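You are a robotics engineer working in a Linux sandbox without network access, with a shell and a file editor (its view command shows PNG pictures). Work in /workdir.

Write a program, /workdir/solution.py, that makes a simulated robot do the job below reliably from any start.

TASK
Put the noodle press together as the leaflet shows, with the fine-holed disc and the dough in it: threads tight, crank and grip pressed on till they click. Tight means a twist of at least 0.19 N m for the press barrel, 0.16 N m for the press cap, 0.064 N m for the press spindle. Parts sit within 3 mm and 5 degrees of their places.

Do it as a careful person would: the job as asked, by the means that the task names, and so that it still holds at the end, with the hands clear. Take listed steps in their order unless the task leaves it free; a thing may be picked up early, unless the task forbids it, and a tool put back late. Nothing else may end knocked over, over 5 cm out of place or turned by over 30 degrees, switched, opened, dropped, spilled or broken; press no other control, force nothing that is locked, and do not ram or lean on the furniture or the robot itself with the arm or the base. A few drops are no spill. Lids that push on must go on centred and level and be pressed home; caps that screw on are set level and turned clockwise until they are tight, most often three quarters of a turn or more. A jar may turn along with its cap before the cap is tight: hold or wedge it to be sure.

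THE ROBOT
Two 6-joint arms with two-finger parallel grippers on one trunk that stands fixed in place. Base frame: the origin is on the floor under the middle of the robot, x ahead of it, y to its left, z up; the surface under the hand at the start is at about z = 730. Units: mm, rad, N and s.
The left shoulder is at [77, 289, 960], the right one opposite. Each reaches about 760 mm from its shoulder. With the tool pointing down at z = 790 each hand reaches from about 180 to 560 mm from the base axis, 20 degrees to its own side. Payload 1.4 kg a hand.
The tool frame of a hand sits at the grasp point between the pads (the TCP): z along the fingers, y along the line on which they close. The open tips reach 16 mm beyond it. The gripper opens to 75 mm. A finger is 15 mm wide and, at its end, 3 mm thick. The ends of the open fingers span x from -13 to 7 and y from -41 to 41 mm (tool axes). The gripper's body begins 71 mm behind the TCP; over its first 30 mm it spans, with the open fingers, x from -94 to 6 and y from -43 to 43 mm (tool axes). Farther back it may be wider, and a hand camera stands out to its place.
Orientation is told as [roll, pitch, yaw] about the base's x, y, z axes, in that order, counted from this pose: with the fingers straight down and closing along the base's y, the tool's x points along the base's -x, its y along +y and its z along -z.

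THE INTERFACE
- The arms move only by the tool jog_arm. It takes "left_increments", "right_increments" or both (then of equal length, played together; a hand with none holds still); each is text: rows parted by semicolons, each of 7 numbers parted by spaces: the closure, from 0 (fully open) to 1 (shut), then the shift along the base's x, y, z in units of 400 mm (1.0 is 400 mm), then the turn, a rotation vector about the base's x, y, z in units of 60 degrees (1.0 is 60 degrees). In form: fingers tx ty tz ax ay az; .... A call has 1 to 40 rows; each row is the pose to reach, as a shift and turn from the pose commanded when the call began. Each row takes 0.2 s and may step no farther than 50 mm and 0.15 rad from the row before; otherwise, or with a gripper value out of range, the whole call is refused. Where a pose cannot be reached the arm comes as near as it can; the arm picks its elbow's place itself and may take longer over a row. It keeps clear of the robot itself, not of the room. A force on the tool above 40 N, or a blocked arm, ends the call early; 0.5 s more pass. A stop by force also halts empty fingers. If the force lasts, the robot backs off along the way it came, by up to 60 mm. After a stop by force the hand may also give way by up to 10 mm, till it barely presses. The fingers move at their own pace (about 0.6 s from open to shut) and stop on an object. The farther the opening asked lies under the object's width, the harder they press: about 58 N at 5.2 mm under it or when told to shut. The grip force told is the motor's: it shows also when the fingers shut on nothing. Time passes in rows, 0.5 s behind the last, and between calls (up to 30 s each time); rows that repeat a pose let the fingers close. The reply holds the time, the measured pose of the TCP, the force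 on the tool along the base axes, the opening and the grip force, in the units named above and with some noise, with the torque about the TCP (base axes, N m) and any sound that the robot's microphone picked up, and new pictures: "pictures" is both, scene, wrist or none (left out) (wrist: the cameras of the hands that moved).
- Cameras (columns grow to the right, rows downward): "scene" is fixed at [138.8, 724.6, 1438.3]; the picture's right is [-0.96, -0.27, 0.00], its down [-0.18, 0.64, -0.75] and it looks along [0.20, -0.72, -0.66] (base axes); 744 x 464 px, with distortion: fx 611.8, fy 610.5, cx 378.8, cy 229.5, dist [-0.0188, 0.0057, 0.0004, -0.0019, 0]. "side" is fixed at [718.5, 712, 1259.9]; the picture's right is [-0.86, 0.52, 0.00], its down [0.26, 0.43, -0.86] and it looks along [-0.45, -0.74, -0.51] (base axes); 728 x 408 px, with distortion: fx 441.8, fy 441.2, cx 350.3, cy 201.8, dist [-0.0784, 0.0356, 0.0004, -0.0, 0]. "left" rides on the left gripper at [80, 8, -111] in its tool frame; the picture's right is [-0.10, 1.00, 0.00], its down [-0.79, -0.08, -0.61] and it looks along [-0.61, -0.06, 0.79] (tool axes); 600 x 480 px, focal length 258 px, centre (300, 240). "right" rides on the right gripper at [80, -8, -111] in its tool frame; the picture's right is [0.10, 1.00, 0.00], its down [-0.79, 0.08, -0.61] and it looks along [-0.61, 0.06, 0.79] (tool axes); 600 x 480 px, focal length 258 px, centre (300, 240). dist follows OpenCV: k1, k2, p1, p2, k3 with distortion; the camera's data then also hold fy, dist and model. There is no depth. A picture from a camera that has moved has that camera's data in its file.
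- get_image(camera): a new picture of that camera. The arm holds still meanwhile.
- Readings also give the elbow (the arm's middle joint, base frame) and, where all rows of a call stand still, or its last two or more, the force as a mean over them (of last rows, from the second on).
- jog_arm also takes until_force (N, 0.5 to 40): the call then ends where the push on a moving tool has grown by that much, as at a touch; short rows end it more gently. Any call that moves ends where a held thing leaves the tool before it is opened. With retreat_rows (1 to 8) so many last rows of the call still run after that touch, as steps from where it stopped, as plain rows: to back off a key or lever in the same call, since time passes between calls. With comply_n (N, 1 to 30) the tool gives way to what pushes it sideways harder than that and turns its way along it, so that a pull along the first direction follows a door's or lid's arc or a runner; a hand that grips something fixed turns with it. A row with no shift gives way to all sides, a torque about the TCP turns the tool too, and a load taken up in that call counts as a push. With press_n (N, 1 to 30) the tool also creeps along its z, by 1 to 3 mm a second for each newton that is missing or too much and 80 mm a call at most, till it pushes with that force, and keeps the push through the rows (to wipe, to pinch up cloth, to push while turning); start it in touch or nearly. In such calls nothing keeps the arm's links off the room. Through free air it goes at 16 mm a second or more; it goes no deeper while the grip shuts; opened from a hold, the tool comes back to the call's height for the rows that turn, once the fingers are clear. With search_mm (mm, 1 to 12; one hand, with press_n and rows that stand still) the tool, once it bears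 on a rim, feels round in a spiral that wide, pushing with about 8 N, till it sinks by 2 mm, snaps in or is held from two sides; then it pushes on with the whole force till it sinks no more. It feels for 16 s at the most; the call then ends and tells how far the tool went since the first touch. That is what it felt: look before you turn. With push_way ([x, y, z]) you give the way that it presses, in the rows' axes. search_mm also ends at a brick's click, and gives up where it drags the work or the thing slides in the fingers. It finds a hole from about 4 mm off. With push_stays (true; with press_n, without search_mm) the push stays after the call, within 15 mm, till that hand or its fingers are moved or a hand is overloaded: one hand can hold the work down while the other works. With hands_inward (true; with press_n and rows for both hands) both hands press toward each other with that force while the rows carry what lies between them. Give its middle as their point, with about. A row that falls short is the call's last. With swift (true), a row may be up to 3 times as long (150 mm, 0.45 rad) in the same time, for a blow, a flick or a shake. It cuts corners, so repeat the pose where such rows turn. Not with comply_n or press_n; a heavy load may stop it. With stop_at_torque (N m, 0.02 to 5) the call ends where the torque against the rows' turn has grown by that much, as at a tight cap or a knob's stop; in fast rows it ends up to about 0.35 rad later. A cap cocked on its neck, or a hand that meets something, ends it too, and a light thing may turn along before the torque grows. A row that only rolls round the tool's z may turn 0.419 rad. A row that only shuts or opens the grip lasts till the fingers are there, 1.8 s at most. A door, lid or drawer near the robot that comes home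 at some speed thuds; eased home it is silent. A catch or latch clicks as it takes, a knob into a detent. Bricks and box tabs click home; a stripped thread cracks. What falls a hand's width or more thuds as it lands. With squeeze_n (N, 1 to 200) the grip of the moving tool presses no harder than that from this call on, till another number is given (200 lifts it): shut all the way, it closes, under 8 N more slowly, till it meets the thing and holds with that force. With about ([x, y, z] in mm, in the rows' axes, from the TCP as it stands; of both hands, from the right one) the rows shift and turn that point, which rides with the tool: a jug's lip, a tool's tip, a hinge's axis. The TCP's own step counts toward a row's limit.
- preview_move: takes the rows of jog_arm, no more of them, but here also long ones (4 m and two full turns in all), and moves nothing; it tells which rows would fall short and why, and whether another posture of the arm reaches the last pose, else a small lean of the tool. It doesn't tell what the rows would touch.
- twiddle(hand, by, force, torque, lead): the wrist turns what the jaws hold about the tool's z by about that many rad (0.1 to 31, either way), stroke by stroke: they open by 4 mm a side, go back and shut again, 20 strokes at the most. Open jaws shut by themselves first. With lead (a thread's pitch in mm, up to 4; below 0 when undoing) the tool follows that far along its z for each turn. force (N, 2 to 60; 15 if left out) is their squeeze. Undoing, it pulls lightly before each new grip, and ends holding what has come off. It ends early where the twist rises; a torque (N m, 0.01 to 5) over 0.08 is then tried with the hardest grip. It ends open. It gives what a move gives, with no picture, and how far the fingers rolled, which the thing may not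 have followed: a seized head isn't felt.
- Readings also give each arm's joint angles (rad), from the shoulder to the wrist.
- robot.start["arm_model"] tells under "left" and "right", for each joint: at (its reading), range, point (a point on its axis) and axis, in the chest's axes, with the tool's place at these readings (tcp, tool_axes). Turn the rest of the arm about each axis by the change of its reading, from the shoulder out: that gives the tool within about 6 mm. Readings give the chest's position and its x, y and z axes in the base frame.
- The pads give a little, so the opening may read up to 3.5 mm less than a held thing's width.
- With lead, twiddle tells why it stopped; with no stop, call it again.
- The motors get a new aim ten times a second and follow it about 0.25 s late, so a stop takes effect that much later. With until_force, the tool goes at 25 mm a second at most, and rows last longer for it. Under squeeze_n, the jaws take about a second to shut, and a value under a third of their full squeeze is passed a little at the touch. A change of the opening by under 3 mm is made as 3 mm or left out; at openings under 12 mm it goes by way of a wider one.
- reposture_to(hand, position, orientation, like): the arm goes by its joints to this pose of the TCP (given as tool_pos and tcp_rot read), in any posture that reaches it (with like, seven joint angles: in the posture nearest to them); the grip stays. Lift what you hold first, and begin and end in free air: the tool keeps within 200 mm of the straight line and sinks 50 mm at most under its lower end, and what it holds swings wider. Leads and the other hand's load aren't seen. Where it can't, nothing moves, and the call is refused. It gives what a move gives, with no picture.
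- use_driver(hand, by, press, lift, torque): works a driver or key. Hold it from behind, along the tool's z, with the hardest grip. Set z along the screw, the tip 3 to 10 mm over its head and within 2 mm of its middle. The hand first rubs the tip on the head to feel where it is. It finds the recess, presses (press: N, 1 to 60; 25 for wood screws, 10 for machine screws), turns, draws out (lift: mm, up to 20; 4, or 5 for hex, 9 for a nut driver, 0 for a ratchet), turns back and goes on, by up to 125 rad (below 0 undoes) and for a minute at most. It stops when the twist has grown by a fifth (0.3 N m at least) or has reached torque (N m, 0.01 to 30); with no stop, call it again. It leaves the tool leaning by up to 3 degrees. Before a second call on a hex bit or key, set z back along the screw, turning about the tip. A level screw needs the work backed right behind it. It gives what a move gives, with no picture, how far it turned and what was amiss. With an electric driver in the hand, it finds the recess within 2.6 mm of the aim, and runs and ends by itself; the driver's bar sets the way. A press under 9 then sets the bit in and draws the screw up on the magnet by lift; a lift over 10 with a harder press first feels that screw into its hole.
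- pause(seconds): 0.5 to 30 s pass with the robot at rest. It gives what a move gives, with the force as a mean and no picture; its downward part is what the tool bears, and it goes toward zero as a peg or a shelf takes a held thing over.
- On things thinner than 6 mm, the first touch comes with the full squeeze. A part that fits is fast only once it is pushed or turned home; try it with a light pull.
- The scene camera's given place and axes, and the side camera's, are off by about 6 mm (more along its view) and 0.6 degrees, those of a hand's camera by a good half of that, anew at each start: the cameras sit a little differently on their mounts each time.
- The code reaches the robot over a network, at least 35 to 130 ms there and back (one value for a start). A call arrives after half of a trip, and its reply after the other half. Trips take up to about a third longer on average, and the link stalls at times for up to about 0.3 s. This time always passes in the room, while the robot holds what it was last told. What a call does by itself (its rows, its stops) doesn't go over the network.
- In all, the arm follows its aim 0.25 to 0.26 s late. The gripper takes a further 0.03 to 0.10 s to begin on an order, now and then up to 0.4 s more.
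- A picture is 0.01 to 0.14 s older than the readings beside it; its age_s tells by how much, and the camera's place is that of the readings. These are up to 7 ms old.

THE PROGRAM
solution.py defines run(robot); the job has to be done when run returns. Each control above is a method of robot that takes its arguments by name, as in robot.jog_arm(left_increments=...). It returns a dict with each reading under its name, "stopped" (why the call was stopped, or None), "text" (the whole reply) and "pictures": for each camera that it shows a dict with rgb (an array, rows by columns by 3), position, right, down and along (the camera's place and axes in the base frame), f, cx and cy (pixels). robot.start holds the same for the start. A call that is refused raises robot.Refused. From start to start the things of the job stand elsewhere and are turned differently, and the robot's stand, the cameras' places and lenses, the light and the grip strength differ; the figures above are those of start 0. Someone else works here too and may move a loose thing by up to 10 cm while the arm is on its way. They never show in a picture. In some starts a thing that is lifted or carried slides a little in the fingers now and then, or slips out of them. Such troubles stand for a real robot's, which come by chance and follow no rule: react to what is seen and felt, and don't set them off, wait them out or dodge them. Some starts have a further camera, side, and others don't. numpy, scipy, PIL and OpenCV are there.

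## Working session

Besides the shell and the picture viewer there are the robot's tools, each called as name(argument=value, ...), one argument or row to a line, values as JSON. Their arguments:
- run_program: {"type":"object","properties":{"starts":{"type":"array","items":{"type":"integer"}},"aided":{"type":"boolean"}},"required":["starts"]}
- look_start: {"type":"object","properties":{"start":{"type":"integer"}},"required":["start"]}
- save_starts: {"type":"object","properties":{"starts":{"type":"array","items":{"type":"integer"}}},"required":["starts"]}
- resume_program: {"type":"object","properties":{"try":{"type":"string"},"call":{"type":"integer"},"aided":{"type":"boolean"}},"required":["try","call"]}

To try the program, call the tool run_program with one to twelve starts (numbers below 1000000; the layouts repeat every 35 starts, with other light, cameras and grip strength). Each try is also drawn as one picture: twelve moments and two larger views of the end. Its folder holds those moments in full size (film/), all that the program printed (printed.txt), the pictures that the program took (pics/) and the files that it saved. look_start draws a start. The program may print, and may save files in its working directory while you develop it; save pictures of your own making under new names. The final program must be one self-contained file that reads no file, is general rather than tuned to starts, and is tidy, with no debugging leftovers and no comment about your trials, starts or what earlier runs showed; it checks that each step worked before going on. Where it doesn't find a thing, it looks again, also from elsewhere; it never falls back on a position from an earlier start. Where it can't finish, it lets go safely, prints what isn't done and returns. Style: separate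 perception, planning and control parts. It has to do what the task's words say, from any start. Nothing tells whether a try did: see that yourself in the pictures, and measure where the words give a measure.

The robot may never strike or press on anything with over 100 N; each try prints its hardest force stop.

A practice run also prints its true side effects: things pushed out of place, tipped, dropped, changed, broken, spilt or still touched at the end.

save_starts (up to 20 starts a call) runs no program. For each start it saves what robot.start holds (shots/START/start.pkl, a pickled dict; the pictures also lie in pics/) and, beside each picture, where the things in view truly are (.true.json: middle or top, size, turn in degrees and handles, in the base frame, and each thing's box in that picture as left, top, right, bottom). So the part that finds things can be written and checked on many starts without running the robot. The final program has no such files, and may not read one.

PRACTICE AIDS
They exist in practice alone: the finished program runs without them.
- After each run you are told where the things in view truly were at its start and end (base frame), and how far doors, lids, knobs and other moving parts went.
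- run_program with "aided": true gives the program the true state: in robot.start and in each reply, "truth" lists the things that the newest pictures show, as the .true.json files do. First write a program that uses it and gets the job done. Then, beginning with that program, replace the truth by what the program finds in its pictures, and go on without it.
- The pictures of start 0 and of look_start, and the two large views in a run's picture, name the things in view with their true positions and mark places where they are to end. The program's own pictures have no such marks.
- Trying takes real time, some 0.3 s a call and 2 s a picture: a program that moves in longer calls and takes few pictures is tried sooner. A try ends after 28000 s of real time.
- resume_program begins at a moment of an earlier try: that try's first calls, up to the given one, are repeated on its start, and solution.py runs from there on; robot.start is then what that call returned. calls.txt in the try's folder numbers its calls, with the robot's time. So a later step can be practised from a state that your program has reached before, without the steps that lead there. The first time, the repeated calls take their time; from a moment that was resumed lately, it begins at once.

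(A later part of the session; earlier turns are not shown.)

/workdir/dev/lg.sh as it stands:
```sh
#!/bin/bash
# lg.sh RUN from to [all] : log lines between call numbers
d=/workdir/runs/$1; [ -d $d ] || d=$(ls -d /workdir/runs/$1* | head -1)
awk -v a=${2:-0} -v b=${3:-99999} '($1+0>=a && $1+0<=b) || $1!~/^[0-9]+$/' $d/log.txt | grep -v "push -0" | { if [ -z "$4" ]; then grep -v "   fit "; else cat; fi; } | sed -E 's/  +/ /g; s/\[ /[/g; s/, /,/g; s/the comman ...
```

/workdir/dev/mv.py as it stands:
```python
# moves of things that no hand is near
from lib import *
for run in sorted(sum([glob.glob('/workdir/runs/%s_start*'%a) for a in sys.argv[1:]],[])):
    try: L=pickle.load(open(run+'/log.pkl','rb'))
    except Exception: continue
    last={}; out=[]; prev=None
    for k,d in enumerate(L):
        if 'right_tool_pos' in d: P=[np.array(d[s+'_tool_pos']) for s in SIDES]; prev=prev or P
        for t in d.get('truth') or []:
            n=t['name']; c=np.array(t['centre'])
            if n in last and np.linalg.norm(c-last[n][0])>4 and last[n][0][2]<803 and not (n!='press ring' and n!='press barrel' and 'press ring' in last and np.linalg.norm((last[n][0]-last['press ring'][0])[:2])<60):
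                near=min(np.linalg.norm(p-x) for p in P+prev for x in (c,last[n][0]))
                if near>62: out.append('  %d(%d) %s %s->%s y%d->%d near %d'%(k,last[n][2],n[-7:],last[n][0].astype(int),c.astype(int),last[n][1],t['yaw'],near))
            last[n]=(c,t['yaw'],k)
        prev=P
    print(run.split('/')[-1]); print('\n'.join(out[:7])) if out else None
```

```bash
cd /workdir && cat src/40_room.py src/30_find.py src/34_follow.py
```

```text
# =============================================================================
# Planning: room for the arms
# =============================================================================

# Spheres (x, z, radius) that fill a finger, and (x, y, z, radius) that cover the rest of the right hand.
FINGER_SPHERES = np.array([(x, z, radius) for z, radius, row in (
    (14.3, 1.7, (5, -1.5, -8)), (8, 2.8, (4, -5, -13)), (0, 3.8, (3, -7, -17)), (-10, 5, (2, -11, -25)),
    (-22, 6.5, (0, -16, -33)), (-36, 9.5, (-2, -25, -47)), (-52, 12.5, (-5, -35, -62)), (-66, 13, (-6, -45, -82)))
    for x in row], float)
BODY_SPHERES = np.array([(x, y, -92, 22) for x in (-70, -44, -14) for y in (-28, 0, 28)]
                        + [(-44, 0, z, 37) for z in (-125, -155, -185)]
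                        + [(10, -3, -116, 13), (45, -5, -120, 13), (88, -8, -124, 26)], float)
WRIST = np.array([[-44.0, 0.0, -166.0]])
PILLAR, PILLAR_RADIUS = np.array([-120.0, 0.0]), 95.0
FAR = 80.0


@dataclass
class Posture:
    """An arm's joint angles, its opening, and what it carries (with the pose in the tool's frame)."""

    q: np.ndarray
    opening: float = FULL_OPENING
    cargo: Thing = None


class Room:
    """What stands where, and how much room that leaves an arm.

    All clearances are reckoned so that TIGHT is just enough to grasp by, and WIDE enough to travel by.
    """

    TIGHT, WIDE = 5.0, 24.0
    JOINT_ROOM = 0.07

    def __init__(self, calibration):
        self.calibration, self.chains = calibration, calibration.chains
        self.things = {}
        self.postures = {}
        self.random = np.random.default_rng(0)

    def take(self, name):
        """Takes a part off the list of things, and returns it; what it lay on stays."""
        thing = self.things.pop(name)
        if thing.support:
            self.things[name + "'s support"] = thing.support
        return thing

    def put(self, name, thing):
        """Enters a part in the list of things; what it lies on counts as a piece of it."""
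        self.things[name] = thing
        if thing.support:
            self.things.pop(name + "'s support", None)

    def spheres(self, side, posture):
        """Centres (..., n, 3) and radii of spheres round the fingers, the hand, the wrist and the links."""
        x, z, radius = FINGER_SPHERES.T
        hand = np.vstack([np.c_[x, sign * (posture.opening / 2 + radius), z, radius] for sign in (1, -1)]
                         + [BODY_SPHERES * np.r_[MIRROR[side], 1]])
        points, _, tool = self.chains[side].joints(posture.q)
        wrist = place(tool, WRIST)
        shares = np.array([0.0, 0.3, 0.6, 0.85])[:, None]
        links = [wrist + 1.6 * (points[..., 4:5, :] - wrist)]
        links += [points[..., j:j + 1, :] + shares * (points[..., j - 1:j, :] - points[..., j:j + 1, :]) for j in (3, 2)]
        return np.concatenate([place(tool, hand[:, :3])] + links, -2), np.r_[hand[:, 3], 42, [50] * 8], tool

    def floor(self, points, spread=0.0):
        """The height of the board or table under points."""
        return BOARD_TOP + floor_height(place(inverse(self.calibration.board_pose), points), spread)

    def _behind(self, points):
        """Distance from what may stand behind the board: the leaning leaflet, and pots past its end."""
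        x, y, z = np.moveaxis(place(inverse(self.calibration.board_pose), points), -1, 0)
        x = x - BOARD_HALF[0] - 30
        slope = 0.58 * (z + BOARD_TOP - TABLE_TOP) - 0.81 * x
        return np.minimum(slope, np.maximum.reduce([-x, BOARD_HALF[1] - np.abs(y), z - 240]))

    @staticmethod
    def from_thing(thing, centres, radii):
        out = np.full(centres.shape[:-1], FAR)
        radii = np.broadcast_to(radii, out.shape)
        near = np.sum((centres - thing.middle) ** 2, -1) < (thing.shape.radius + radii + 40) ** 2
        out[near] = thing.shape.distance(place(inverse(thing.pose), centres[near])) - radii[near]
        return out.min(-1)

    @staticmethod
    def _between(centres, radii, other_centres, other_radii):
        squares = (np.sum(centres ** 2, -1)[..., None] + np.sum(other_centres ** 2, -1)[..., None, :]
                   - 2 * centres @ np.swapaxes(other_centres, -1, -2))
        return (np.sqrt(np.maximum(squares, 0)) - radii[:, None] - other_radii).min((-1, -2))

    def clearance(self, side, posture, close=(), skip=(), others=None):
        """The arm's least clearance in each of the posture's joint angles (n, 6); -FAR where out of range.

        It may come very near the things named in close; others is the other arm's posture.
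        """
        out = np.full(len(posture.q), -FAR)
        able = self.chains[side].room(posture.q) > self.JOINT_ROOM
        if not able.any():
            return out
        centres, radii, tool = self.spheres(side, Posture(posture.q[able], posture.opening))
        coarse = np.r_[1, 15:25, 25, 39:len(radii)]
        hand, links = coarse[:-8], coarse[-4:]
        least = np.minimum.reduce([
            (centres[..., 2] - radii - self.floor(centres, radii + 3)).min(-1) + 4,
            (self._behind(centres) - radii).min(-1),
            (PLATFORM.distance(centres[:, hand]) - radii[hand]).min(-1) - 5,
            (np.linalg.norm(centres[..., :2] - PILLAR, axis=-1) - radii).min(-1) - PILLAR_RADIUS,
            np.linalg.norm((place(tool, WRIST)[:, 0] - self.chains[side].base)[:, :2], axis=1) - 60,
            self._between(centres[:, hand], radii[hand], centres[:, links], radii[links]),
            self._between(centres[:, hand], radii[hand], self.chains[side].base + np.outer([-50, 20], Z), np.full(2, 85.0))])
        other_centres, other_radii, _ = self.spheres(other_side(side), others or self.postures[other_side(side)])
        least = np.minimum(least, self._between(centres[:, coarse], radii[coarse], other_centres[coarse], other_radii[coarse]) - 12)
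        cargo = None if posture.cargo is None else place(tool @ posture.cargo.pose, posture.cargo.shape.corners)
        if cargo is not None:
            least = np.minimum.reduce([least, (cargo[..., 2] - self.floor(cargo)).min(-1) + 8, self._behind(cargo).min(-1) + 15,
                                       PLATFORM.distance(cargo).min(-1),
                                       self._between(cargo, np.zeros(cargo.shape[1]), other_centres, other_radii)])
        for name, thing in self.things.items():
            if name not in skip:
                ease = self.TIGHT * (name in close)
                least = np.minimum(least, self.from_thing(thing, centres, radii) + ease)
                if cargo is not None and name not in close:
                    least = np.minimum(least, self.from_thing(thing, cargo, 0.0))
        out[able] = least
        return out

    def overlooks(self, side, tools, point):
        """Whether the hand's camera sees past the robot's platform to a point and its surroundings."""
        eyes = (tools @ self.calibration.mount(side))[..., :3, 3]
        share = np.clip((eyes[..., 2] - PLATFORM.high[2]) / np.maximum(eyes[..., 2] - point[2], 1), 0, 1)
        return eyes[..., 0] + share * (point[0] - 30 - eyes[..., 0]) > PLATFORM.high[0]

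    def hidden(self, eyes, points):
        """For each eye, the share of the points that lie behind some loose thing."""
        hit = np.zeros(len(eyes) * len(points), bool)
        for name, thing in self.things.items():
            if name != "ring":
                starts, ends = (place(inverse(thing.pose), a) for a in (np.repeat(eyes, len(points), 0), np.tile(points, (len(eyes), 1))))
                hit |= thing.shape.blocks(starts, unit(ends - starts), np.linalg.norm(ends - starts, axis=1))
        return hit.reshape(len(eyes), len(points)).mean(1)

    def grounded(self, thing):
        """The thing's pose, raised if it is thought to lie below the board's or the table's top."""
        points = place(thing.pose, thing.shape.corners)
        return shifted(thing.pose, max(0.0, (self.floor(points, -5.0) - points[:, 2]).max()) * Z)

    def footing(self, thing, skip=()):
        """How far a thing that is set down lies from the others and from the board's borders."""
        points = place(thing.pose, thing.shape.corners)
        inside = BOARD_HALF - np.abs(place(inverse(self.calibration.board_pose), points)[:, :2])
        return min([inside.min() + 20] + [float(self.from_thing(other, points, 0.0))
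                                          for name, other in self.things.items() if name not in skip])

    def steps(self, side, corners, stride=28.0):
        """Joint angles, a row apart, along straight pieces in joint space."""
        out = []
        for a, b in zip(corners, corners[1:]):
            tools = self.chains[side].fk(np.linspace(a, b, 5))
            length = np.linalg.norm(np.diff(tools[:, :3, 3], axis=0), axis=1).sum()
            count = int(max(length, 300 * np.abs(b - a).max(), 260 * gap(tools[0], tools[-1])[1]) / stride) + 1
            out.append(np.linspace(a, b, count + 1)[1:])
        return np.vstack(out)

    def route(self, side, goal):
        """Joint angles, a row apart, from the arm's present posture to goal; None if there is no way.

        The way keeps WIDE clear of everything, but near its ends it need only gain clearance steadily.
        """
        now, chain = self.postures[side], self.chains[side]
        ends = np.clip([now.q, goal], chain.low + self.JOINT_ROOM + 0.01, chain.high - self.JOINT_ROOM - 0.01)

        def clearance(q):
            return self.clearance(side, Posture(q, now.opening, now.cargo))

        def spare(q):
            away = np.maximum(np.linalg.norm(chain.fk(q)[:, None, :3, 3] - tools[:, :3, 3], axis=-1), 300 * np.abs(q[:, None] - ends).max(-1))
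            return clearance(q) + 1.5 - np.minimum(self.WIDE, (np.maximum(at_ends, -10) + 0.18 * away).min(1))

        if not np.abs(ends[1] - goal).max() < 0.08:
            return None
        tools, at_ends = chain.fk(ends), clearance(ends)
        if at_ends[1] < -10:
            return None
        raised = [chain.ik(shifted(tools, height * Z)) for height in (40, 90, 150)] + [chain.ik(tools @ pose([0, 0, -50]))]
        raised += [ends - lift * np.array([0, 1, back, 0, 0, 0]) for lift in (0.15, 0.3, 0.5) for back in (0, -0.8)]
        scatter = self.random.normal(0, [0.3, 0.4, 0.4, 0.5, 0.4, 0.6], (400, 6)) * self.random.uniform(0.2, 1.3, (400, 1))
        vias = np.vstack(raised + [np.linspace(*ends, 400) + scatter])
        vias = vias[chain.room(vias) > self.JOINT_ROOM]
        for slack in (0, 8):
            nodes = np.vstack([ends, vias[spare(vias) > -slack]])
            corners = shortest_way(nodes * [1.5, 1.5, 1.2, 0.6, 0.6, 0.3], lambda a, b: spare(self.steps(side, nodes[[a, b]], 14.0)).min() > -slack)
            if corners:
                return self.steps(side, nodes[corners])
        return None


def shortest_way(nodes, passable, tries=500):
    """The nodes' numbers on the shortest way from the first node to the second, over legs that are passable; [] if none."""
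    lengths = np.linalg.norm(nodes[:, None] - nodes, axis=-1) + 0.1
    passed = set()
    for _ in range(tries):
        before, way = dijkstra(lengths, indices=1, return_predecessors=True)[1], [0]
        while way[-1] > 1 or len(way) == 1:
            way.append(before[way[-1]])
        if way[-1] != 1:
            break
        for a, b in zip(way, way[1:]):
            if (a, b) not in passed and not passable(a, b):
                lengths[a, b] = lengths[b, a] = 0
                break
            passed.add((a, b))
        else:
            return way
    return []
# =============================================================================
# Perception: finding the parts
# =============================================================================

YELLOW, RED, PLAIN = np.eye(3)
UPRIGHT, UPSIDE_DOWN, ON_SIDE, ON_FLANK = np.eye(3), turn(np.pi * X), turn(np.pi / 2 * Y), turn(np.pi / 2 * X)


@dataclass
class Rest:
    """A way for a part to lie: its axes, how many headings differ, how unusual it is, and what it lies on."""

    axes: np.ndarray
    headings: int = 1
    oddity: float = 0.0
    support: str = None
    height: float = 0.0

    def shape(self, name):
        return SHAPES[name].joined(SHAPES[self.support], pose(-self.height * Z)) if self.support else SHAPES[name]

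    def poses(self, shape):
        """The shape's poses with its middle over the origin."""
        axes = turn(np.linspace(0, 2 * np.pi, self.headings, endpoint=False)[:, None] * Z) @ self.axes
        lowest = (shape.corners @ self.axes.T)[:, 2].min()
        return pose(-(axes @ shape.middle) * [1, 1, 0] - lowest * Z, axes)


# The colours of each part, and its ways to lie.
LOOKS = {
    "ring": (YELLOW + RED, [Rest(UPRIGHT, 36)]),
    "press": (YELLOW + RED, [Rest(UPRIGHT, 36)]),
    "barrel": (YELLOW, [Rest(ON_SIDE, 24), Rest(UPRIGHT)]),
    "dough": (YELLOW, [Rest(UPRIGHT), Rest(ON_SIDE, 24)]),
    "cap": (YELLOW, [Rest(UPRIGHT), Rest(UPSIDE_DOWN, oddity=0.1)]),
    "piston": (YELLOW, [Rest(UPRIGHT), Rest(UPSIDE_DOWN, oddity=0.1)]),
    "disc": (YELLOW, [Rest(UPRIGHT, support="post", height=10), Rest(UPRIGHT, oddity=0.1)]),
    "grip": (RED, [Rest(ON_SIDE, 24), Rest(UPRIGHT, oddity=0.1)]),
    "spindle": (PLAIN, [Rest(UPRIGHT, 24, support="block"), Rest(ON_SIDE, 36, 0.15)]),
    "crank": (PLAIN, [Rest(UPRIGHT, 36, support="bar", height=8), Rest(UPRIGHT, 36, 0.15), Rest(ON_FLANK, 36, 0.15), Rest(ON_FLANK.T, 36, 0.15)]),
}


@dataclass
class Sighting(Thing):
    """A place where a part may be."""

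    name: str
    rest: Rest
    tilted: bool = False
    score: float = 0.0

    @property
    def support(self):
        return self.rest.support and Thing(SHAPES[self.rest.support], self.pose @ pose(-self.rest.height * Z))

    def overlaps(self, other):
        points = place(inverse(other.pose) @ self.pose, self.shape.probes[0])
        return np.linalg.norm(self.middle - other.middle) < 18 or np.mean(other.shape.distance(points) < 0) > 0.04


def floor_height(local, spread=0.0):
    """The height of the board or the table under points; both in the board's frame."""
    return np.where(np.all(np.abs(local[..., :2]) < BOARD_HALF + np.asarray(spread)[..., None], -1), 0.0, TABLE_TOP - BOARD_TOP)


class Volume:
    """The space over the workplace, carved by pictures: how surely each cell holds something of each colour."""

    CELL = 3.5
    LOW, HIGH = np.array([-250.0, -490.0, -14.0]), np.array([330.0, 490.0, 130.0])

    def __init__(self, board_pose, shots):
        self.board_pose = board_pose
        self.random = np.random.default_rng(0)
        lines = [np.arange(a, b, self.CELL, dtype=np.float32) for a, b in zip(self.LOW, self.HIGH)]
        self.cells = np.stack(np.meshgrid(*lines, indexing="ij"), -1)
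        slices = self.cells.reshape(len(self.cells), -1, 3)
        tallies = np.zeros(slices.shape[:2] + (6,), np.float32)
        for shot in shots:
            materials = shot.materials()
            for points, tally in zip(slices, tallies):
                self._vote(shot, materials, points, tally)
        self.filled = np.empty_like(self.cells)
        for filled, tally in zip(self.filled.reshape(slices.shape), tallies):
            filled[:] = ramp(tally[:, :3] / (tally[:, [4, 4, 5]] + 0.1), 0.25, 0.7) * ramp(tally[:, 3:4] / (tally[:, 4:5] + 0.1), 0.4, 0.05)

    def _vote(self, shot, materials, points, tally):
        """Adds what a shot shows at points to their tally: yellow, red, plain, empty, all votes, and those that could be plain."""
        camera = (inverse(self.board_pose) @ shot.camera).astype(np.float32)
        live = np.flatnonzero((tally[:, 3] < 2.5) & ((points - camera[:3, 3]) @ camera[:3, 2] > 40))
        pixels = shot.project(points[live], camera)
        seen = shot.sees(pixels)
        rays = points[live[seen]] - camera[:3, 3]
        yellow, red, table, board = sample(materials, pixels[seen]).T
        over_board = floor_height(camera[:3, 3] + rays * camera[2, 3] / np.maximum(-rays[:, 2:], 1e-3), -4.0) == 0
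        empty = np.where(over_board, board, np.maximum(board, table))
        plain = (1 - yellow) * (1 - red) * (1 - empty)
        weight = 300 / np.maximum(np.linalg.norm(rays, axis=1), 200)
        tally[live[seen]] += weight[:, None] * np.c_[yellow, red, plain * over_board, empty, np.ones(len(rays)), np.where(over_board, 1, 1 - plain)]

    def clear(self, thing, margin=5.0):
        """Empties the cells that a known thing accounts for."""
        shape, where = thing.shape, inverse(self.board_pose) @ thing.pose
        near = np.argwhere(self.filled.any(-1))
        points = place(inverse(where), self.cells[tuple(near.T)])
        close = shape.distance(points) < margin + 22
        near, points = near[close], points[close]
        planes = ConvexHull(shape.corners).equations
        inside = (points @ planes[:, :3].T + planes[:, 3]).max(1) < margin
        self.filled[tuple(near[inside].T)] = 0

    def _scores(self, grid, shape, poses, order):
        def mean(some, points):
            return ndimage.map_coordinates(grid, np.moveaxis((place(some, points) - self.LOW) / self.CELL, -1, 0), order=order).mean(-1)

        inner, shell = shape.probes
        return np.concatenate([mean(some, inner) - 0.8 * mean(some, shell) for some in np.array_split(poses, len(poses) // 500 + 1)])

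    def _refine(self, grid, shape, where, free):
        """Climbs from a pose to the best one near it: on its level, or else free to tilt and rise."""
        spread = np.array([4, 4, 4, 0.2, 0.2, 0.15] if free else [3, 3, 0, 0, 0, 0.08])
        for scale in np.geomspace(1.0, 0.15, 14 if free else 6):
            steps = np.vstack([np.zeros(6), self.random.normal(0, scale * spread, (80, 6))])
            middle = place(where, shape.middle[None])[0]
            poses = pose(middle + steps[:, :3], turn(steps[:, 3:])) @ pose(-middle) @ where
            corners = place(poses, shape.corners)
            sunk = (floor_height(corners, -3.0) - corners[..., 2]).max(-1)
            scores = self._scores(grid, shape, poses, 1) - 0.02 * free * np.maximum(np.abs(sunk) - 1.5, 0)
            where = poses[scores.argmax()]
        return scores.max(), where

    def sightings(self, name, count, fallen):
        """The likeliest ways for a part to lie at each of count places; one that has fallen may lean on anything."""
        colour, rests = LOOKS[name]
        grid = np.minimum(self.filled @ colour.astype(np.float32), 1)
        spots = self.cells[::2, ::2, 0][ndimage.maximum_filter(grid[:, :, :14].max(2), 3)[::2, ::2] > 0.5]
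        spots[:, 2] = floor_height(spots)
        shapes = [rest.shape(name) for rest in rests]
        origins = [rest.poses(shape) for rest, shape in zip(rests, shapes)]
        scores = [np.array([self._scores(grid, shape, shifted(origin, spots), 0) for origin in poses])
                  for shape, poses in zip(shapes, origins)]
        best = np.max([each.max(0) - rest.oddity for each, rest in zip(scores, rests)], 0)
        out = []
        for _ in range(count):
            if best.max(initial=0) < 0.15:
                break
            near = np.linalg.norm(spots - spots[best.argmax()], axis=1) < max(SHAPES[name].radius, 30)
            best[near] = 0
            for rest, shape, poses, each in zip(rests, shapes, origins, scores):
                k, spot = np.unravel_index(np.where(near, each, -1).argmax(), each.shape)
                overhangs = np.any(np.abs(spots[spot, :2]) > BOARD_HALF - 0.4 * shape.radius)
                for tilted in (False, True) if (overhangs or fallen) and not rest.support else (False,):
                    score, where = self._refine(grid, shape, shifted(poses[k], spots[spot]), tilted)
                    out.append(Sighting(shape, self.board_pose @ where, name, rest, tilted, score - rest.oddity - 0.07 * tilted))
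        return out


def resting_belief(thing, shift=8.0, spin=0.15, tilt=0.008):
    """A belief about a thing that rests on something, which is the less level the greater tilt is."""
    return Belief(thing.shape, thing.pose, [shift, shift, max(1.5, 25 * tilt), tilt, tilt, spin], pose(thing.middle))


def nearest_shots(thing, shots, count):
    """The nearest shots that show a thing."""
    def distance(shot):
        ahead = (thing.middle - shot.camera[:3, 3]) @ shot.camera[:3, 2] > 40
        share = shot.sees(shot.project(place(thing.pose, thing.shape.corners))).mean()
        return np.linalg.norm(thing.middle - shot.camera[:3, 3]) / share ** 2 if ahead and share > 0.5 else np.inf

    return sorted((shot for shot in shots if distance(shot) < np.inf), key=distance)[:count]


def end_for_end(thing):
    """The pose of a long part that lies the other way round."""
    long_axis = thing.pose[:3, np.ptp(thing.shape.corners, axis=0).argmax()]
    across = np.cross(long_axis, np.cross(Z, long_axis)) if abs(long_axis[2]) < 0.99 else X
    return turned(thing.pose, np.pi * unit(across), thing.middle)


def confirm(sighting, shots):
    """Lays a sighting on the edges in the shots, and adds to its score how well they agree."""
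    shots = nearest_shots(sighting, shots, 4)
    options = [sighting.pose] + [end_for_end(sighting)] * (sighting.name == "crank" or sighting.rest.axes is ON_SIDE and sighting.name in ("grip", "spindle"))
    beliefs = [resting_belief(Thing(sighting.shape, where), 3, 0.1, 0.2 if sighting.tilted else 0.008) for where in options]
    for belief in beliefs:
        fit_shapes([belief], shots, (5, 2.5), shakes=0.7)
    best = max(beliefs, key=lambda belief: belief.match)
    sighting.pose, sighting.score = best.pose, sighting.score + best.match


def find_parts(board_pose, shots, wanted, known=()):
    """Sightings for the wanted parts (a name may come several times) that agree with each other and with known things."""
    volume, wanted, chosen = Volume(board_pose, shots), list(wanted), []
    for thing in known:
        volume.clear(thing)
    for least in (1.3, 1.0, 0.75):
        candidates = []
        for name in dict.fromkeys(wanted):
            found = volume.sightings(name, 2 + wanted.count(name), bool(known))
            top = max([sighting.score for sighting in found], default=0)
            candidates += [sighting for sighting in found if sighting.score > top - 0.25]
        for sighting in candidates:
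            confirm(sighting, shots)
        for sighting in sorted(candidates, key=lambda sighting: -sighting.score):
            if sighting.name in wanted and sighting.score > least and not any(sighting.overlaps(other) for other in chosen):
                wanted.remove(sighting.name)
                chosen.append(sighting)
                volume.clear(sighting)
    return chosen
# =============================================================================
# Perception: keeping track of things from near
# =============================================================================

def refit(thing, shots, reaches=(12, 32)):
    """A belief about a resting thing that may have shifted, and perhaps turned a little."""
    tilt = 0.05 if thing.tilted else 0.008
    best = None
    for reach in reaches:
        belief = resting_belief(thing, reach / 2, tilt=tilt)
        scan_shape(belief, shots, level_steps(reach, 1.5, (-0.08, -0.04, 0, 0.04, 0.08)))
        fit_shapes([belief], shots, (5, 3, 2), shakes=0.7 * (len(shots) > 1))
        if best is None or belief.match > best.match + 0.08:
            best = belief
        if best.match > 0.65:
            break
    return best


def still_there(thing, shots):
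    """Whether the shots show a resting thing about where it was; if so its pose is brought up to date."""
    shots = nearest_shots(thing, shots, 4)
    belief = refit(thing, shots, (9,))
    if belief.match > 0.6:
        thing.pose = belief.pose
    return belief.match > 0.6


def held_belief(tool, cargo, slide):
    """A belief about what a hand holds: centred by the jaws, free to slide and swing between them."""
    return Belief(cargo.shape, tool @ cargo.pose, [slide, slide / 3, slide, 0.005 * slide, 0.025 * slide, 0.005 * slide],
                  tool @ pose(8 * Z))


def slide_steps(reach):
    """Steps by which a held thing may have slid and swung between the jaws."""
    line = np.arange(-reach, reach + 0.1, 1.5)
    return np.array([(x, 0, z, 0, swing, 0) for x in line for z in line for swing in line * 0.025])


def refit_held(tool, cargo, shot):
    """A belief about what a hand holds, from its own shot; it has slid far only if that matches much better."""
    kept, slid = held_belief(tool, cargo, 3.0), held_belief(tool, cargo, 3.0)
    scan_shape(slid, [shot], slide_steps(7.5))
    for belief in (kept, slid):
        fit_shapes([belief], [shot], (5, 3, 2))
    return slid if slid.match > kept.match + 0.08 else kept


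def press_belief(ring, height, shift):
    """A belief about the press that lets it lean a little about its axis at a height."""
    return Belief(ring.shape, ring.pose, [shift, shift, 1 + shift / 4, 0.008, 0.008, 0.01 * shift], ring.pose @ pose(height * Z))


def find_press(press, shot, height, screens=(), reach=21):
    """A belief about the press from one shot, which may show it off its place by reach."""
    belief = press_belief(press, height, 0.4 * reach)
    scan_shape(belief, [shot], level_steps(reach, min(reach / 10, 1.5), (-0.08, -0.04, 0, 0.04, 0.08)), screens)
    fit_shapes([belief], [shot], (5, 3, 2), screens)
    return belief


def register(shot, thing, reach, screens=()):
    """Corrects a shot's camera so that it shows a thing where it is taken to be."""
    view = pose(thing.middle, turn_onto(Z, thing.middle - shot.camera[:3, 3]))
    belief = Belief(thing.shape, thing.pose, [reach / 2, reach / 2, 5, 0.02, 0.02, 0.02], view)
    scan_shape(belief, [shot], level_steps(reach, 1.5), screens)
    fit_shapes([belief], [shot], (5, 3, 2), screens)
    shot.correct(thing.pose @ inverse(belief.pose))


def levelled(where, height):
    """The pose that stands upright and has the same point on its axis at a height."""
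    return pose(place(where, height * Z[None])[0] - height * Z, turn(heading(where[:3, 0]) * Z))


class Watch:
    """Follows a held part and the press's mouth in two pictures at a time.

    One is the carrying hand's own. The other hand stands still at the side; the press shows where its camera is.
    """

    def __init__(self, cargo, press, mouth):
        self.cargo, self.press, self.mouth = cargo, press, mouth
        self.side_camera = None

    def update(self, own, side, anew):
        """Refits both, anew or from the last look. Tells whether the pictures show them."""
        cargo, press = held_belief(own.tool, self.cargo, 3.0 if anew else 1.2), self.press
        if anew:
            screens = [(cargo.shape, cargo.pose)]
            press = find_press(press, own, self.mouth, screens)
            side.mask_other_hand(own.tool, own.opening)
            register(side, Thing(press.shape.joined(cargo.shape, inverse(press.pose) @ cargo.pose), press.pose), 27)
            side.mask_other_hand(own.tool, own.opening)
            scan_shape(cargo, [own, side], slide_steps(9), [(press.shape, press.pose)])
        else:
            side.correct(self.side_camera @ inverse(side.camera))
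            side.mask_other_hand(own.tool, own.opening)
        press = press_belief(press, self.mouth, 2.5)
        cameras = fit_shapes([cargo, press], [own, side], (6, 3, 2), shakes=[0, 2])
        if min(cargo.match, press.match) < 0.5:
            return False
        self.cargo.pose, self.press.pose = inverse(own.tool) @ cargo.pose, levelled(press.pose, self.mouth)
        self.side_camera = self.press.pose @ inverse(press.pose) @ cameras[1]
        return True
```

```bash
cd /workdir/dev && python3 mv.py 035 036 2>&1 | cut -c1-130 | head -90
```

```text
035_start10
035_start13
  48(47)  barrel [ 475 -399  767]->[ 472 -407  767] y101->-110 near 368
  49(48)  barrel [ 472 -407  767]->[ 466 -422  767] y-110->-110 near 369
  105(104)  barrel [ 467 -421  767]->[ 477 -394  767] y-110->69 near 62
035_start19
  48(47)  barrel [ 495 -220  767]->[ 486 -211  767] y74->135 near 185
  49(48)  barrel [ 486 -211  767]->[ 479 -203  767] y135->135 near 173
035_start2
  48(47)  barrel [ 449 -332  767]->[ 463 -312  767] y73->55 near 448
035_start21
  48(47)  barrel [266  46 767]->[283  40 767] y-6->-19 near 194
  49(48)  barrel [283  40 767]->[290  38 767] y-19->-19 near 184
  51(50) gh roll [ 413 -129  783]->[ 413 -191  762] y-75->1 near 86
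035_start22
  48(47)  barrel [597  87 767]->[589  83 767] y128->-153 near 149
  49(48)  barrel [589  83 767]->[575  76 767] y-153->-153 near 136
035_start3
  48(47)  barrel [595  24 767]->[592  27 767] y163->132 near 333
035_start32
  49(48)  barrel [204 -75 767]->[224 -74 767] y46->3 near 265
035_start4
  49(48)  barrel [ 264 -178  767]->[ 274 -181  767] y66->-14 near 381
  50(49)  barrel [ 274 -181  767]->[ 287 -184  767] y-14->-14 near 379
035_start9
  48(47)  barrel [ 593 -222  767]->[ 589 -225  767] y-138->-143 near 159
036_start10
036_start11
036_start14
  49(48)  barrel [605 -23 766]->[612 -70 765] y9->-84 near 246
  50(49)  barrel [612 -70 765]->[615 -94 764] y-84->-114 near 255
  51(50)  barrel [615 -94 764]->[ 646 -290  761] y-114->100 near 257
  345(344) ess cap [ 538 -265  757]->[ 558 -242  757] y87->91 near 68
036_start2
  49(48)  barrel [ 450 -331  767]->[ 463 -312  767] y55->55 near 449
036_start23
036_start24
036_start27
  2(1)  barrel [ 627 -257  767]->[ 623 -254  767] y-39->-40 near 444
  8(7)  barrel [ 625 -255  767]->[ 628 -258  767] y-40->-40 near 260
036_start3
  48(47)  barrel [595  24 767]->[592  27 767] y163->132 near 333
  107(106)  barrel [422 -12 767]->[422  -3 767] y90->90 near 151
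036_start31
  48(47)  barrel [ 592 -420  767]->[ 570 -416  767] y166->171 near 299
  142(141) nk grip [ 520 -447  753]->[ 514 -443  753] y175->93 near 88
036_start8
  48(47)  barrel [ 500 -176  767]->[ 513 -167  767] y119->34 near 409
  49(48)  barrel [ 513 -167  767]->[ 521 -162  767] y34->34 near 422
  124(123) ess cap [366  63 757]->[306  42 757] y93->97 near 131
  696(695) ss ring [ 318 -168  751]->[ 321 -167  756] y-122->-121 near 67
  699(698) ss ring [ 323 -167  756]->[ 324 -164  751] y-119->-120 near 105
```

```bash
cd /workdir && grep -E "MARK|PRINT|site|plan|stock" runs/036_start31/log.txt | cut -c1-220
```

```text
43 stock missing [] {'spare disc 1': ([328, 45, 749], 1.65), 'spare disc 2': ([329, 216, 746], 1.64), 'disc': ([328, 131, 747], 1.66), 'cap': ([457, -311, 757], 1.67), 'piston': ([361, -109, 754], 1.55), 'spindle': ([504
43 MARK disc t 56 wall 65
43 site [ 274. -157.] 74 []
43 plan ring [('right', 10, 10, 10, [274, -157, 742], 1)]
49 PRINT Trouble with the disc: the right hand was stopped (the ring slipped out).
96 stock missing [] {'spare disc 1': ([328, 45, 749], 1.65), 'spare disc 2': ([329, 216, 746], 1.64), 'disc': ([329, 132, 749], 1.66), 'cap': ([456, -312, 756], 1.67), 'piston': ([363, -111, 757], 1.55), 'spindle': ([503
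96 site [ 274. -157.] 74 []
96 plan ring [('right', 10, 10, 10, [274, -157, 742], 1)]
108 plan disc [('left', 0, 1, 11, [274, -157, 769], 1)]
126 MARK disc_over t 243 wall 341
127 MARK disc_in t 246 wall 344
135 MARK barrel t 267 wall 359
135 plan barrel [('right', 70, 95, 3, [488, 181, 742], 1), ('left', 35, 78, 0, [273, -157, 757], 1)]
148 plan barrel [('left', 35, 78, 0, [273, -157, 757], 1)]
172 MARK barrel_over t 336 wall 430
176 MARK barrel_in t 342 wall 439
179 MARK barrel_on t 351 wall 445
269 MARK dough t 512 wall 731
269 plan dough [('right', -45, 70, 6, [280, -159, 851], 1)]
302 MARK dough_over t 564 wall 792
313 MARK dough_over t 575 wall 808
344 MARK dough_over t 607 wall 852
348 MARK dough_in t 616 wall 862
349 PRINT Trouble with the dough: the right hand was stopped (out of reach).
352 PRINT While freeing the hands: there is no free way for the right hand.
397 stock missing ['dough'] {'spare disc 1': ([328, 45, 749], 1.65), 'spare disc 2': ([329, 216, 746], 1.64), 'cap': ([456, -312, 756], 1.67), 'piston': ([362, -111, 757], 1.55), 'spindle': ([503, -416, 800], 1.54), 'cra
402 MARK piston t 707 wall 935
402 plan piston [('right', 0, 18, 10, [279, -161, 851], 1)]
419 MARK piston_over t 733 wall 961
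423 MARK piston_in t 741 wall 968
432 MARK cap t 758 wall 980
432 plan cap [('right', 0, 8, 10, [279, -161, 856], 1)]
451 MARK cap_over t 784 wall 1014
455 MARK cap_in t 793 wall 1025
458 MARK cap_on t 799 wall 1029
2495 MARK spindle t 3719 wall 7504
2495 plan spindle [('right', 20, 103, 3, [274, -184, 873], 1)]
2523 MARK spindle_over t 3762 wall 7552
2527 MARK spindle_in t 3772 wall 7566
2530 MARK spindle_on t 3778 wall 7569
2598 MARK crank t 3940 wall 7833
2598 plan crank [('right', 10, 11, 10, [274, -187, 968], 1)]
2621 MARK crank_over t 3978 wall 7870
2625 MARK crank_in t 3987 wall 7884
2640 MARK grip t 4012 wall 7909
2640 plan grip []
2640 plan grip []
2640 PRINT Trouble with the grip: no hand can bring the grip to its place.
2683 stock missing [] {'spare disc 1': ([328, 45, 749], 1.65), 'spare disc 2': ([329, 216, 746], 1.64), 'grip': ([510, -449, 752], 1.39)}
2683 plan grip []
2683 plan grip []
2683 PRINT Trouble with the grip: no hand can bring the grip to its place.
2725 stock missing [] {'spare disc 1': ([328, 45, 749], 1.65), 'spare disc 2': ([329, 216, 746], 1.64), 'grip': ([511, -449, 751], 1.39)}
2725 plan grip []
2725 plan grip []
2725 PRINT Trouble with the grip: no hand can bring the grip to its place.
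2767 stock missing [] {'spare disc 1': ([328, 45, 749], 1.65), 'spare disc 2': ([329, 216, 746], 1.64), 'grip': ([511, -449, 752], 1.39)}
2767 plan grip []
2767 plan grip []
2767 PRINT Trouble with the grip: no hand can bring the grip to its place.
```

```bash
cd /workdir && W=200 dev/lg.sh 036_start31 455 520 | head -40; echo ...; W=200 dev/lg.sh 036_start31 2470 2495 | head -20
```

```text
455 MARK cap_in t 793 wall 1025
458 MARK cap_on t 799 wall 1029
466 press [278.6 -162.1 745.2] 114.0 cap [282,-158,871] y-106 t0 [856,886]; ring [296,-110,751] y-106 t0 [742,761]
468 press [278.6 -162. 745. ] 114.0 cap [282,-158,871] y-106 t0 [856,886]; ring [296,-110,751] y-106 t0 [742,761]
471 swing -1.5 right pos [279.4 -161. 867.2] F [2.9 1.1 -1.8] T [-0.01 0.12 0. ] w 57.6 gf 21.1
474 press [279. -162. 745.4] 113.3 cap [282,-159,871] y169 t0 [856,886]; ring [296,-111,751] y-106 t0 [742,761]
477 swing -1.5 right pos [280.2 -165.8 871.1] F [2.3 1.3 0.1] T [-0.11 0.21 0.04] w 57.5 gf 19.2
480 press [279.2 -163. 745.4] 112.6 cap [283,-159,870] y83 t0 [855,885]; ring [296,-111,751] y-106 t0 [742,761]
483 swing -1.5 right pos [280.4 -165.8 871. ] F [4.9 1.8 -1. ] T [-0.04 0.17 0.07] w 56.8 gf 23.5
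486 press [279.7 -162.7 745.5] 111.9 cap [283,-159,869] y-1 t0 [854,884]; ring [296,-111,751] y-106 t0 [742,761]
489 swing -1.5 right pos [279.9 -165.9 869.6] F [0.8 0.7 0.3] T [-0.11 0.13 0.04] w 56.6 gf 20.7
492 press [279.6 -163. 745.4] 111.1 cap [283,-160,869] y-86 t0 [854,884]; ring [296,-111,751] y-106 t0 [742,761]
495 swing -1.5 right pos [280.6 -164.7 868.7] F [4. 1.9 0.3] T [-0.08 0.26 0.05] w 57.4 gf 19.8
498 press [279.4 -163. 745.3] 110.4 cap [283,-160,868] y-172 t0 [853,883]; ring [296,-112,751] y-106 t0 [742,761]
501 swing -1.5 right pos [280.1 -164. 869.2] F [4.1 1.2 1. ] T [-0.12 0.31 0.03] w 57.6 gf 25.2
504 press [279.5 -163.3 745.4] 109.7 cap [283,-160,867] y103 t0 [852,882]; ring [296,-112,751] y-106 t0 [742,761]
507 swing -1.5 right pos [281.3 -166. 867.5] F [3.8 1.3 -0.2] T [-0.11 0.24 0.06] w 57.7 gf 19.0
510 press [280.2 -163.4 745.5] 109.0 cap [283,-160,867] y18 t0 [852,882]; ring [296,-112,751] y-106 t0 [742,761]
513 swing -1.5 right pos [280.8 -164.4 867.2] F [3.6 0.8 1.4] T [-0.07 0.16 0.05] w 57.2 gf 19.9
516 press [279.5 -163.3 745.6] 108.3 cap [283,-160,866] y-67 t0 [851,881]; ring [296,-112,751] y-106 t0 [742,761]
519 swing -1.5 right pos [280.8 -164. 866.2] F [3. 0.5 0.8] T [-0.07 0.3 0.05] w 56.8 gf 19.2
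...
2470 swing -0.1 right pos [275.1 -183.7 865.8] F [2.2 2.2 -0.8] T [-0.03 0.06 0.35] w 57.4 gf 48.8
2471 swing -0.1 right pos [275.2 -183.6 865.8] F [2.1 1.2 -0.8] T [-0.01 0.05 0.33] w 57.4 gf 49.1
2474 press [273.7 -183.5 744.6] 107.0 cap [277,-181,864] y65 t0 [849,879]; ring [299,-135,752] y-116 t0 [742,762]
2477 swing -1.5 right pos [276.7 -182.4 864.4] F [-1.3 0.3 0.6] T [-0.11 0.03 -0.11] w 57.4 gf 26.4 ['stopped in row 3 (right hand): the torque grew by the amount asked; ']
2479 swing -0.1 right pos [276.9 -183. 864.8] F [1.6 1.6 -0.7] T [-0.12 0.05 0.27] w 57.2 gf 49.4
2480 swing -0.1 right pos [277.2 -183.4 864.8] F [1.9 3.2 -0.2] T [-0.2 0. 0.32] w 57.2 gf 49.9
2481 swing -0.1 right pos [277. -183.4 864.7] F [1.5 2.1 0.9] T [-0.17 0.02 0.32] w 57.2 gf 49.6
2482 swing -0.1 right pos [276.8 -183.5 864.7] F [1.6 2.5 0.3] T [-0.28 0.06 0.27] w 57.2 gf 49.8
2483 swing -0.1 right pos [276.8 -183.5 864.7] F [2.6 3.3 0.5] T [-0.32 0.1 0.37] w 57.2 gf 49.7
2484 swing -0.1 right pos [276.8 -183.6 864.7] F [2.3 2.7 -0.3] T [-0.27 0.1 0.37] w 57.2 gf 49.7
2485 swing -0.1 right pos [276.7 -183.7 864.7] F [1.6 3.3 -0.3] T [-0.23 0.03 0.46] w 57.2 gf 49.6
2495 inspect cap (array([-0.4,-0.1,0.9]),array([-0.4,0.2,0.2]),'yaw 63.2') cap [277,-180,864] y64 t0 [849,879]; ring [299,-136,751] y-116 t0 [742,761]
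2495 MARK spindle t 3719 wall 7504
2495 plan spindle [('right',20,103,3,[274,-184,873],1)]
```

```bash
cd /workdir && W=230 dev/lg.sh 036_start31 269 400 | head -50
```

```text
269 inspect barrel (array([-0.4,-0.1,0.4]),array([0. ,0.4,-0.1]),'yaw 72.9') barrel [283,-157,804] y-102 t0 [749,859]; ring [295,-108,751] y-105 t0 [742,761]
269 MARK dough t 512 wall 731
269 plan dough [('right',-45,70,6,[280,-159,851],1)]
278 picked right pos [613.9 -22.9 770.4] F [2.1 1.5 -3. ] T [0.01 -0.08 -0.03] w 35.2 gf 2.3 dough [635,-19,767] y-102 t88 [742,792]
283 off [-3.2 1.5 29.4] [2.7 -2.4 87.9] F [-0.1 3.1 -1.4] dough [282,-155,929] y152 t177 [887,972]; barrel [283,-157,804] y-102 t0 [749,859]
288 off [0.4 -0.8 5.8] [0. 0.1 88.2] F [0.2 -0.5 -0.5] dough [283,-152,906] y152 t179 [864,947]; barrel [283,-157,804] y-102 t0 [749,859]
293 off [1.6 0.8 2.4] [0.5 -0.2 88. ] F [0.1 -0.3 0.6] dough [282,-152,902] y152 t178 [860,944]; barrel [283,-157,804] y-102 t0 [749,859]
298 off [1.1 0.7 2.2] [0.4 -0.1 87.9] F [0.3 -0.9 -0.3] dough [282,-153,902] y152 t178 [860,944]; barrel [283,-157,804] y-102 t0 [749,859]
302 off [0.8 0.6 2.9] [0.4 -0.6 88.1] F [-0.5 -0.1 1. ] dough [282,-153,903] y152 t178 [861,944]; barrel [283,-157,804] y-102 t0 [749,859]
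302 MARK dough_over t 564 wall 792
305 off [-1.1 3. -9.5] [2.3 -1.8 88.3] F [-0.3 -0.8 0.3] dough [282,-154,889] y152 t178 [848,931]; barrel [283,-157,804] y-102 t0 [749,859]
305 enter False right pos [273.9 -155. 909.6] F [-0.3 -0.8 0.3] T [-0.04 0.07 0.02] w 35.3 gf 2.1
308 off [-0.6 2.3 22.3] [0.8 -2.7 87.9] F [1.1 0.1 -1.9] dough [280,-155,922] y152 t178 [880,964]; barrel [283,-157,804] y-102 t0 [749,859]
313 off [-0.1 0.4 4.9] [-0.4 0.6 87.6] F [0.5 -2.1 0.2] dough [281,-154,904] y152 t176 [862,947]; barrel [283,-157,804] y-102 t0 [749,859]
313 MARK dough_over t 575 wall 808
316 off [-0.1 3.7 -8.6] [1.6 -1.2 87.6] F [-0.2 0. -0.2] dough [281,-154,891] y152 t176 [848,934]; barrel [283,-157,804] y-102 t0 [749,859]
316 enter False right pos [273. -153.4 910.9] F [-0.2 0. -0.2] T [-0.04 0.06 0.02] w 35.3 gf 2.6
319 off [1.5 10.4 23.6] [5.3 -5.3 90.9] F [0.3 0.5 -3.1] dough [281,-151,923] y152 t176 [880,965]; barrel [283,-157,804] y-102 t0 [749,859]
326 off [3.3 -12.1 5.8] [-8.6 5.9 90.8] F [1. -2.7 -1. ] dough [287,-155,905] y152 t170 [861,949]; barrel [283,-157,804] y-102 t0 [749,859]
331 off [1.5 0.3 2.2] [0.4 -0.5 90.6] F [0.5 -0.4 -0.4] dough [283,-153,902] y151 t177 [860,944]; barrel [283,-157,804] y-102 t0 [749,859]
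336 off [-1.6 1.8 3. ] [1.4 -0.2 90.9] F [0.3 -0.4 0.1] dough [281,-154,903] y151 t177 [860,945]; barrel [283,-157,804] y-102 t0 [749,859]
341 off [-0.4 -1.7 2.5] [-0.7 0.7 90.5] F [0.8 0. 0.8] dough [283,-155,902] y151 t176 [860,945]; barrel [283,-157,804] y-102 t0 [749,859]
344 off [0.4 -0.2 4.6] [0.6 0. 90.9] F [0.3 -0.5 0.4] dough [283,-154,904] y151 t177 [862,947]; barrel [283,-157,804] y-102 t0 [749,859]
344 MARK dough_over t 607 wall 852
347 off [2.3 0.2 -8.8] [-0.7 0.2 86.9] F [-0.2 0.3 0. ] dough [282,-152,891] y151 t177 [848,933]; barrel [283,-157,804] y-102 t0 [749,859]
347 enter True right pos [274.3 -152.7 910.8] F [-0.2 0.3 0. ] T [0. 0.02 0. ] w 35.2 gf 2.6
348 MARK dough_in t 616 wall 862
349 PRINT Trouble with the dough: the right hand was stopped (out of reach).
352 PRINT While freeing the hands: there is no free way for the right hand.
397 stock missing ['dough'] {'spare disc 1': ([328,45,749],1.65),'spare disc 2': ([329,216,746],1.64),'cap': ([456,-312,756],1.67),'piston': ([362,-111,757],1.55),'spindle': ([503,-416,800],1.54),'crank': ([392,-418,761],1.39),'gr
```

```bash
cd /workdir && W=170 dev/lg.sh 036_start31 519 580 | cut -c1-170 | head -40; grep "  press" runs/036_start31/log.txt | awk '$1>580 && $1<2495' | awk 'NR%14==0' | cut -c1-170
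```

```text
519 swing -1.5 right pos [280.8 -164. 866.2] F [3. 0.5 0.8] T [-0.07 0.3 0.05] w 56.8 gf 19.2
522 press [279.6 -163.8 745.4] 107.6 cap [283,-160,865] y-153 t0 [850,880]; ring [296,-112,751] y-106 t0 [742,761]
525 swing -1.5 right pos [280.7 -166.1 863.7] F [3.9 1.3 -2.9] T [-0.06 -0.1 0.06] w 57.2 gf 19.4
528 press [279.9 -163.1 745.1] 107.0 cap [283,-160,864] y121 t0 [849,879]; ring [296,-112,751] y-106 t0 [742,761]
531 swing -1.5 right pos [282.5 -164.2 863. ] F [-0.4 1.2 -0.1] T [-0.25 0.09 -0.14] w 57.5 gf 19.8 ['stopped in row 5 (right hand): the torque grew by the amount asked; 
533 swing -0.1 right pos [281.3 -164.1 863.2] F [1.5 2.2 0.3] T [-0.22 0.12 0.27] w 57.2 gf 49.1
534 swing -0.1 right pos [281.3 -163.8 863.5] F [2.8 1.9 0.9] T [-0.06 0.11 0.26] w 57.2 gf 50.3
535 swing -0.1 right pos [281.3 -163.8 863.4] F [1.4 2.4 -0.2] T [-0.04 0.06 0.32] w 57.2 gf 48.8
536 swing -0.1 right pos [281.3 -164.1 863.3] F [0.2 1.7 0.9] T [-0.17 0.12 0.28] w 57.2 gf 49.6
537 swing -0.1 right pos [281. -164.2 863.2] F [2.6 2.1 1.2] T [-0.42 0.29 0.26] w 57.2 gf 49.0
538 swing -0.1 right pos [280.9 -164.2 863.6] F [2.6 2.8 0.7] T [-0.29 0.27 0.23] w 57.2 gf 48.8
539 swing -0.1 right pos [280.5 -164.2 863.4] F [2.7 2.6 0.4] T [-0.33 0.29 0.3 ] w 57.2 gf 49.0
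542 press [280.1 -163.3 745. ] 107.0 cap [283,-161,864] y81 t0 [849,879]; ring [296,-112,752] y-106 t0 [742,761]
545 swing -1.5 right pos [283. -163.5 863.9] F [-1.6 0.5 0.1] T [-0.24 0.05 -0.24] w 56.6 gf 22.9 ['stopped in row 4 (right hand): the torque grew by the amount asked; ']
547 swing -0.1 right pos [282.8 -163.2 864.2] F [1.4 3.3 0.2] T [-0.16 -0.03 0.26] w 56.3 gf 49.7
548 swing -0.1 right pos [283.2 -163.3 864.2] F [2.1 3.5 0.8] T [-0.25 0.06 0.26] w 56.4 gf 50.0
549 swing -0.1 right pos [282.9 -163.4 864. ] F [2. 3.3 -0.3] T [-0.2 0.02 0.36] w 56.4 gf 49.5
550 swing -0.1 right pos [282.9 -163.4 864.2] F [1.7 2.6 -0.5] T [-0.11 0.08 0.29] w 56.4 gf 50.4
551 swing -0.1 right pos [282.6 -163.6 864.3] F [0.3 2.5 0.7] T [-0.13 0.05 0.25] w 56.4 gf 49.9
552 swing -0.1 right pos [282.9 -163.5 864.2] F [1.2 3.1 -0.8] T [-0.15 0.05 0.25] w 56.4 gf 49.8
553 swing -0.1 right pos [282.9 -163.5 864.2] F [1.2 2.2 -0.7] T [-0.13 0.05 0.31] w 56.4 gf 49.7
556 press [279.6 -164.2 745. ] 107.0 cap [283,-161,864] y80 t0 [849,879]; ring [296,-113,752] y-106 t0 [742,761]
559 swing -1.5 right pos [283.1 -163.7 864.7] F [-1.9 -0.5 0.6] T [-0.15 0.06 -0.29] w 56.9 gf 22.9 ['stopped in row 3 (right hand): the torque grew by the amount asked; 
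561 swing -0.1 right pos [282.3 -163.8 865. ] F [0.8 1.7 0.4] T [-0.04 -0.06 0.25] w 56.4 gf 48.3
562 swing -0.1 right pos [282.3 -163.8 865. ] F [1.6 3.4 0. ] T [-0.15 0.03 0.31] w 56.4 gf 48.8
563 swing -0.1 right pos [282.3 -163.8 865. ] F [1.6 2.3 0. ] T [-0.17 0.05 0.24] w 56.4 gf 48.4
564 swing -0.1 right pos [282.3 -163.8 865. ] F [1.5 2.5 1. ] T [-0.15 0.01 0.24] w 56.4 gf 48.7
565 swing -0.1 right pos [282.3 -163.8 865. ] F [1.8 2.3 -0.2] T [-0.13 0.05 0.27] w 56.4 gf 48.8
566 swing -0.1 right pos [282.3 -163.8 865. ] F [1.9 3. -0.3] T [-0.15 0.03 0.26] w 56.4 gf 47.9
567 swing -0.1 right pos [282.3 -164.1 865. ] F [1.8 2.5 0.7] T [-0.2 0.05 0.28] w 56.4 gf 48.7
570 press [279.4 -163.6 744.9] 107.0 cap [283,-161,864] y81 t0 [849,879]; ring [296,-113,751] y-106 t0 [742,761]
573 swing -1.5 right pos [283.6 -163.9 864.4] F [0. 1.9 0.2] T [-0.22 -0.02 -0.13] w 56.6 gf 24.0 ['stopped in row 3 (right hand): the torque grew by the amount asked; ']
575 swing -0.1 right pos [282.3 -163.6 864.4] F [0.9 1.2 0.1] T [-0.1 -0.03 0.29] w 56.3 gf 49.2
576 swing -0.1 right pos [282.3 -163.5 864.4] F [1.5 1.9 0.4] T [-0.11 0.03 0.25] w 56.3 gf 49.7
577 swing -0.1 right pos [282.5 -163.9 864.4] F [0.7 2.2 -0.5] T [-0.15 -0.02 0.28] w 56.3 gf 49.4
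578 swing -0.1 right pos [282.2 -163.9 864.4] F [1.3 3.5 -0.1] T [-0.19 0.05 0.28] w 56.3 gf 49.4
579 swing -0.1 right pos [282.3 -163.9 864.3] F [2.5 2.4 0.3] T [-0.18 0.03 0.31] w 56.3 gf 49.0
580 swing -0.1 right pos [282.2 -163.8 864.3] F [2.6 2.2 0.7] T [-0.14 0.08 0.32] w 56.3 gf 50.0
766   press [ 279.6 -166.   745. ] 107.0 cap [283, -163, 864] y80 t0 [849, 879]; ring [297, -115, 751] y-106 t0 [742, 761]
962   press [ 280.1 -167.9  744.7] 107.0 cap [283, -165, 864] y79 t0 [849, 879]; ring [298, -117, 752] y-107 t0 [742, 761]
1158   press [ 280.  -169.8  744.8] 107.0 cap [283, -167, 864] y79 t0 [849, 879]; ring [298, -119, 752] y-108 t0 [742, 761]
1354   press [ 279.4 -171.4  744.8] 107.0 cap [283, -168, 864] y75 t0 [849, 879]; ring [299, -121, 751] y-109 t0 [742, 761]
1550   press [ 278.8 -173.9  744.9] 107.0 cap [282, -171, 864] y72 t0 [849, 879]; ring [300, -124, 752] y-111 t0 [742, 761]
1746   press [ 278.4 -175.6  744.8] 107.0 cap [282, -173, 864] y71 t0 [849, 879]; ring [301, -126, 751] y-112 t0 [742, 761]
1942   press [ 278.  -178.1  744.8] 107.0 cap [281, -175, 864] y71 t0 [849, 879]; ring [301, -129, 752] y-113 t0 [742, 761]
2138   press [ 276.8 -180.1  744.9] 107.0 cap [279, -177, 864] y68 t0 [849, 879]; ring [300, -131, 752] y-115 t0 [742, 762]
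2334   press [ 274.4 -182.2  744.9] 107.0 cap [278, -179, 864] y69 t0 [849, 879]; ring [300, -134, 752] y-116 t0 [742, 762]
```

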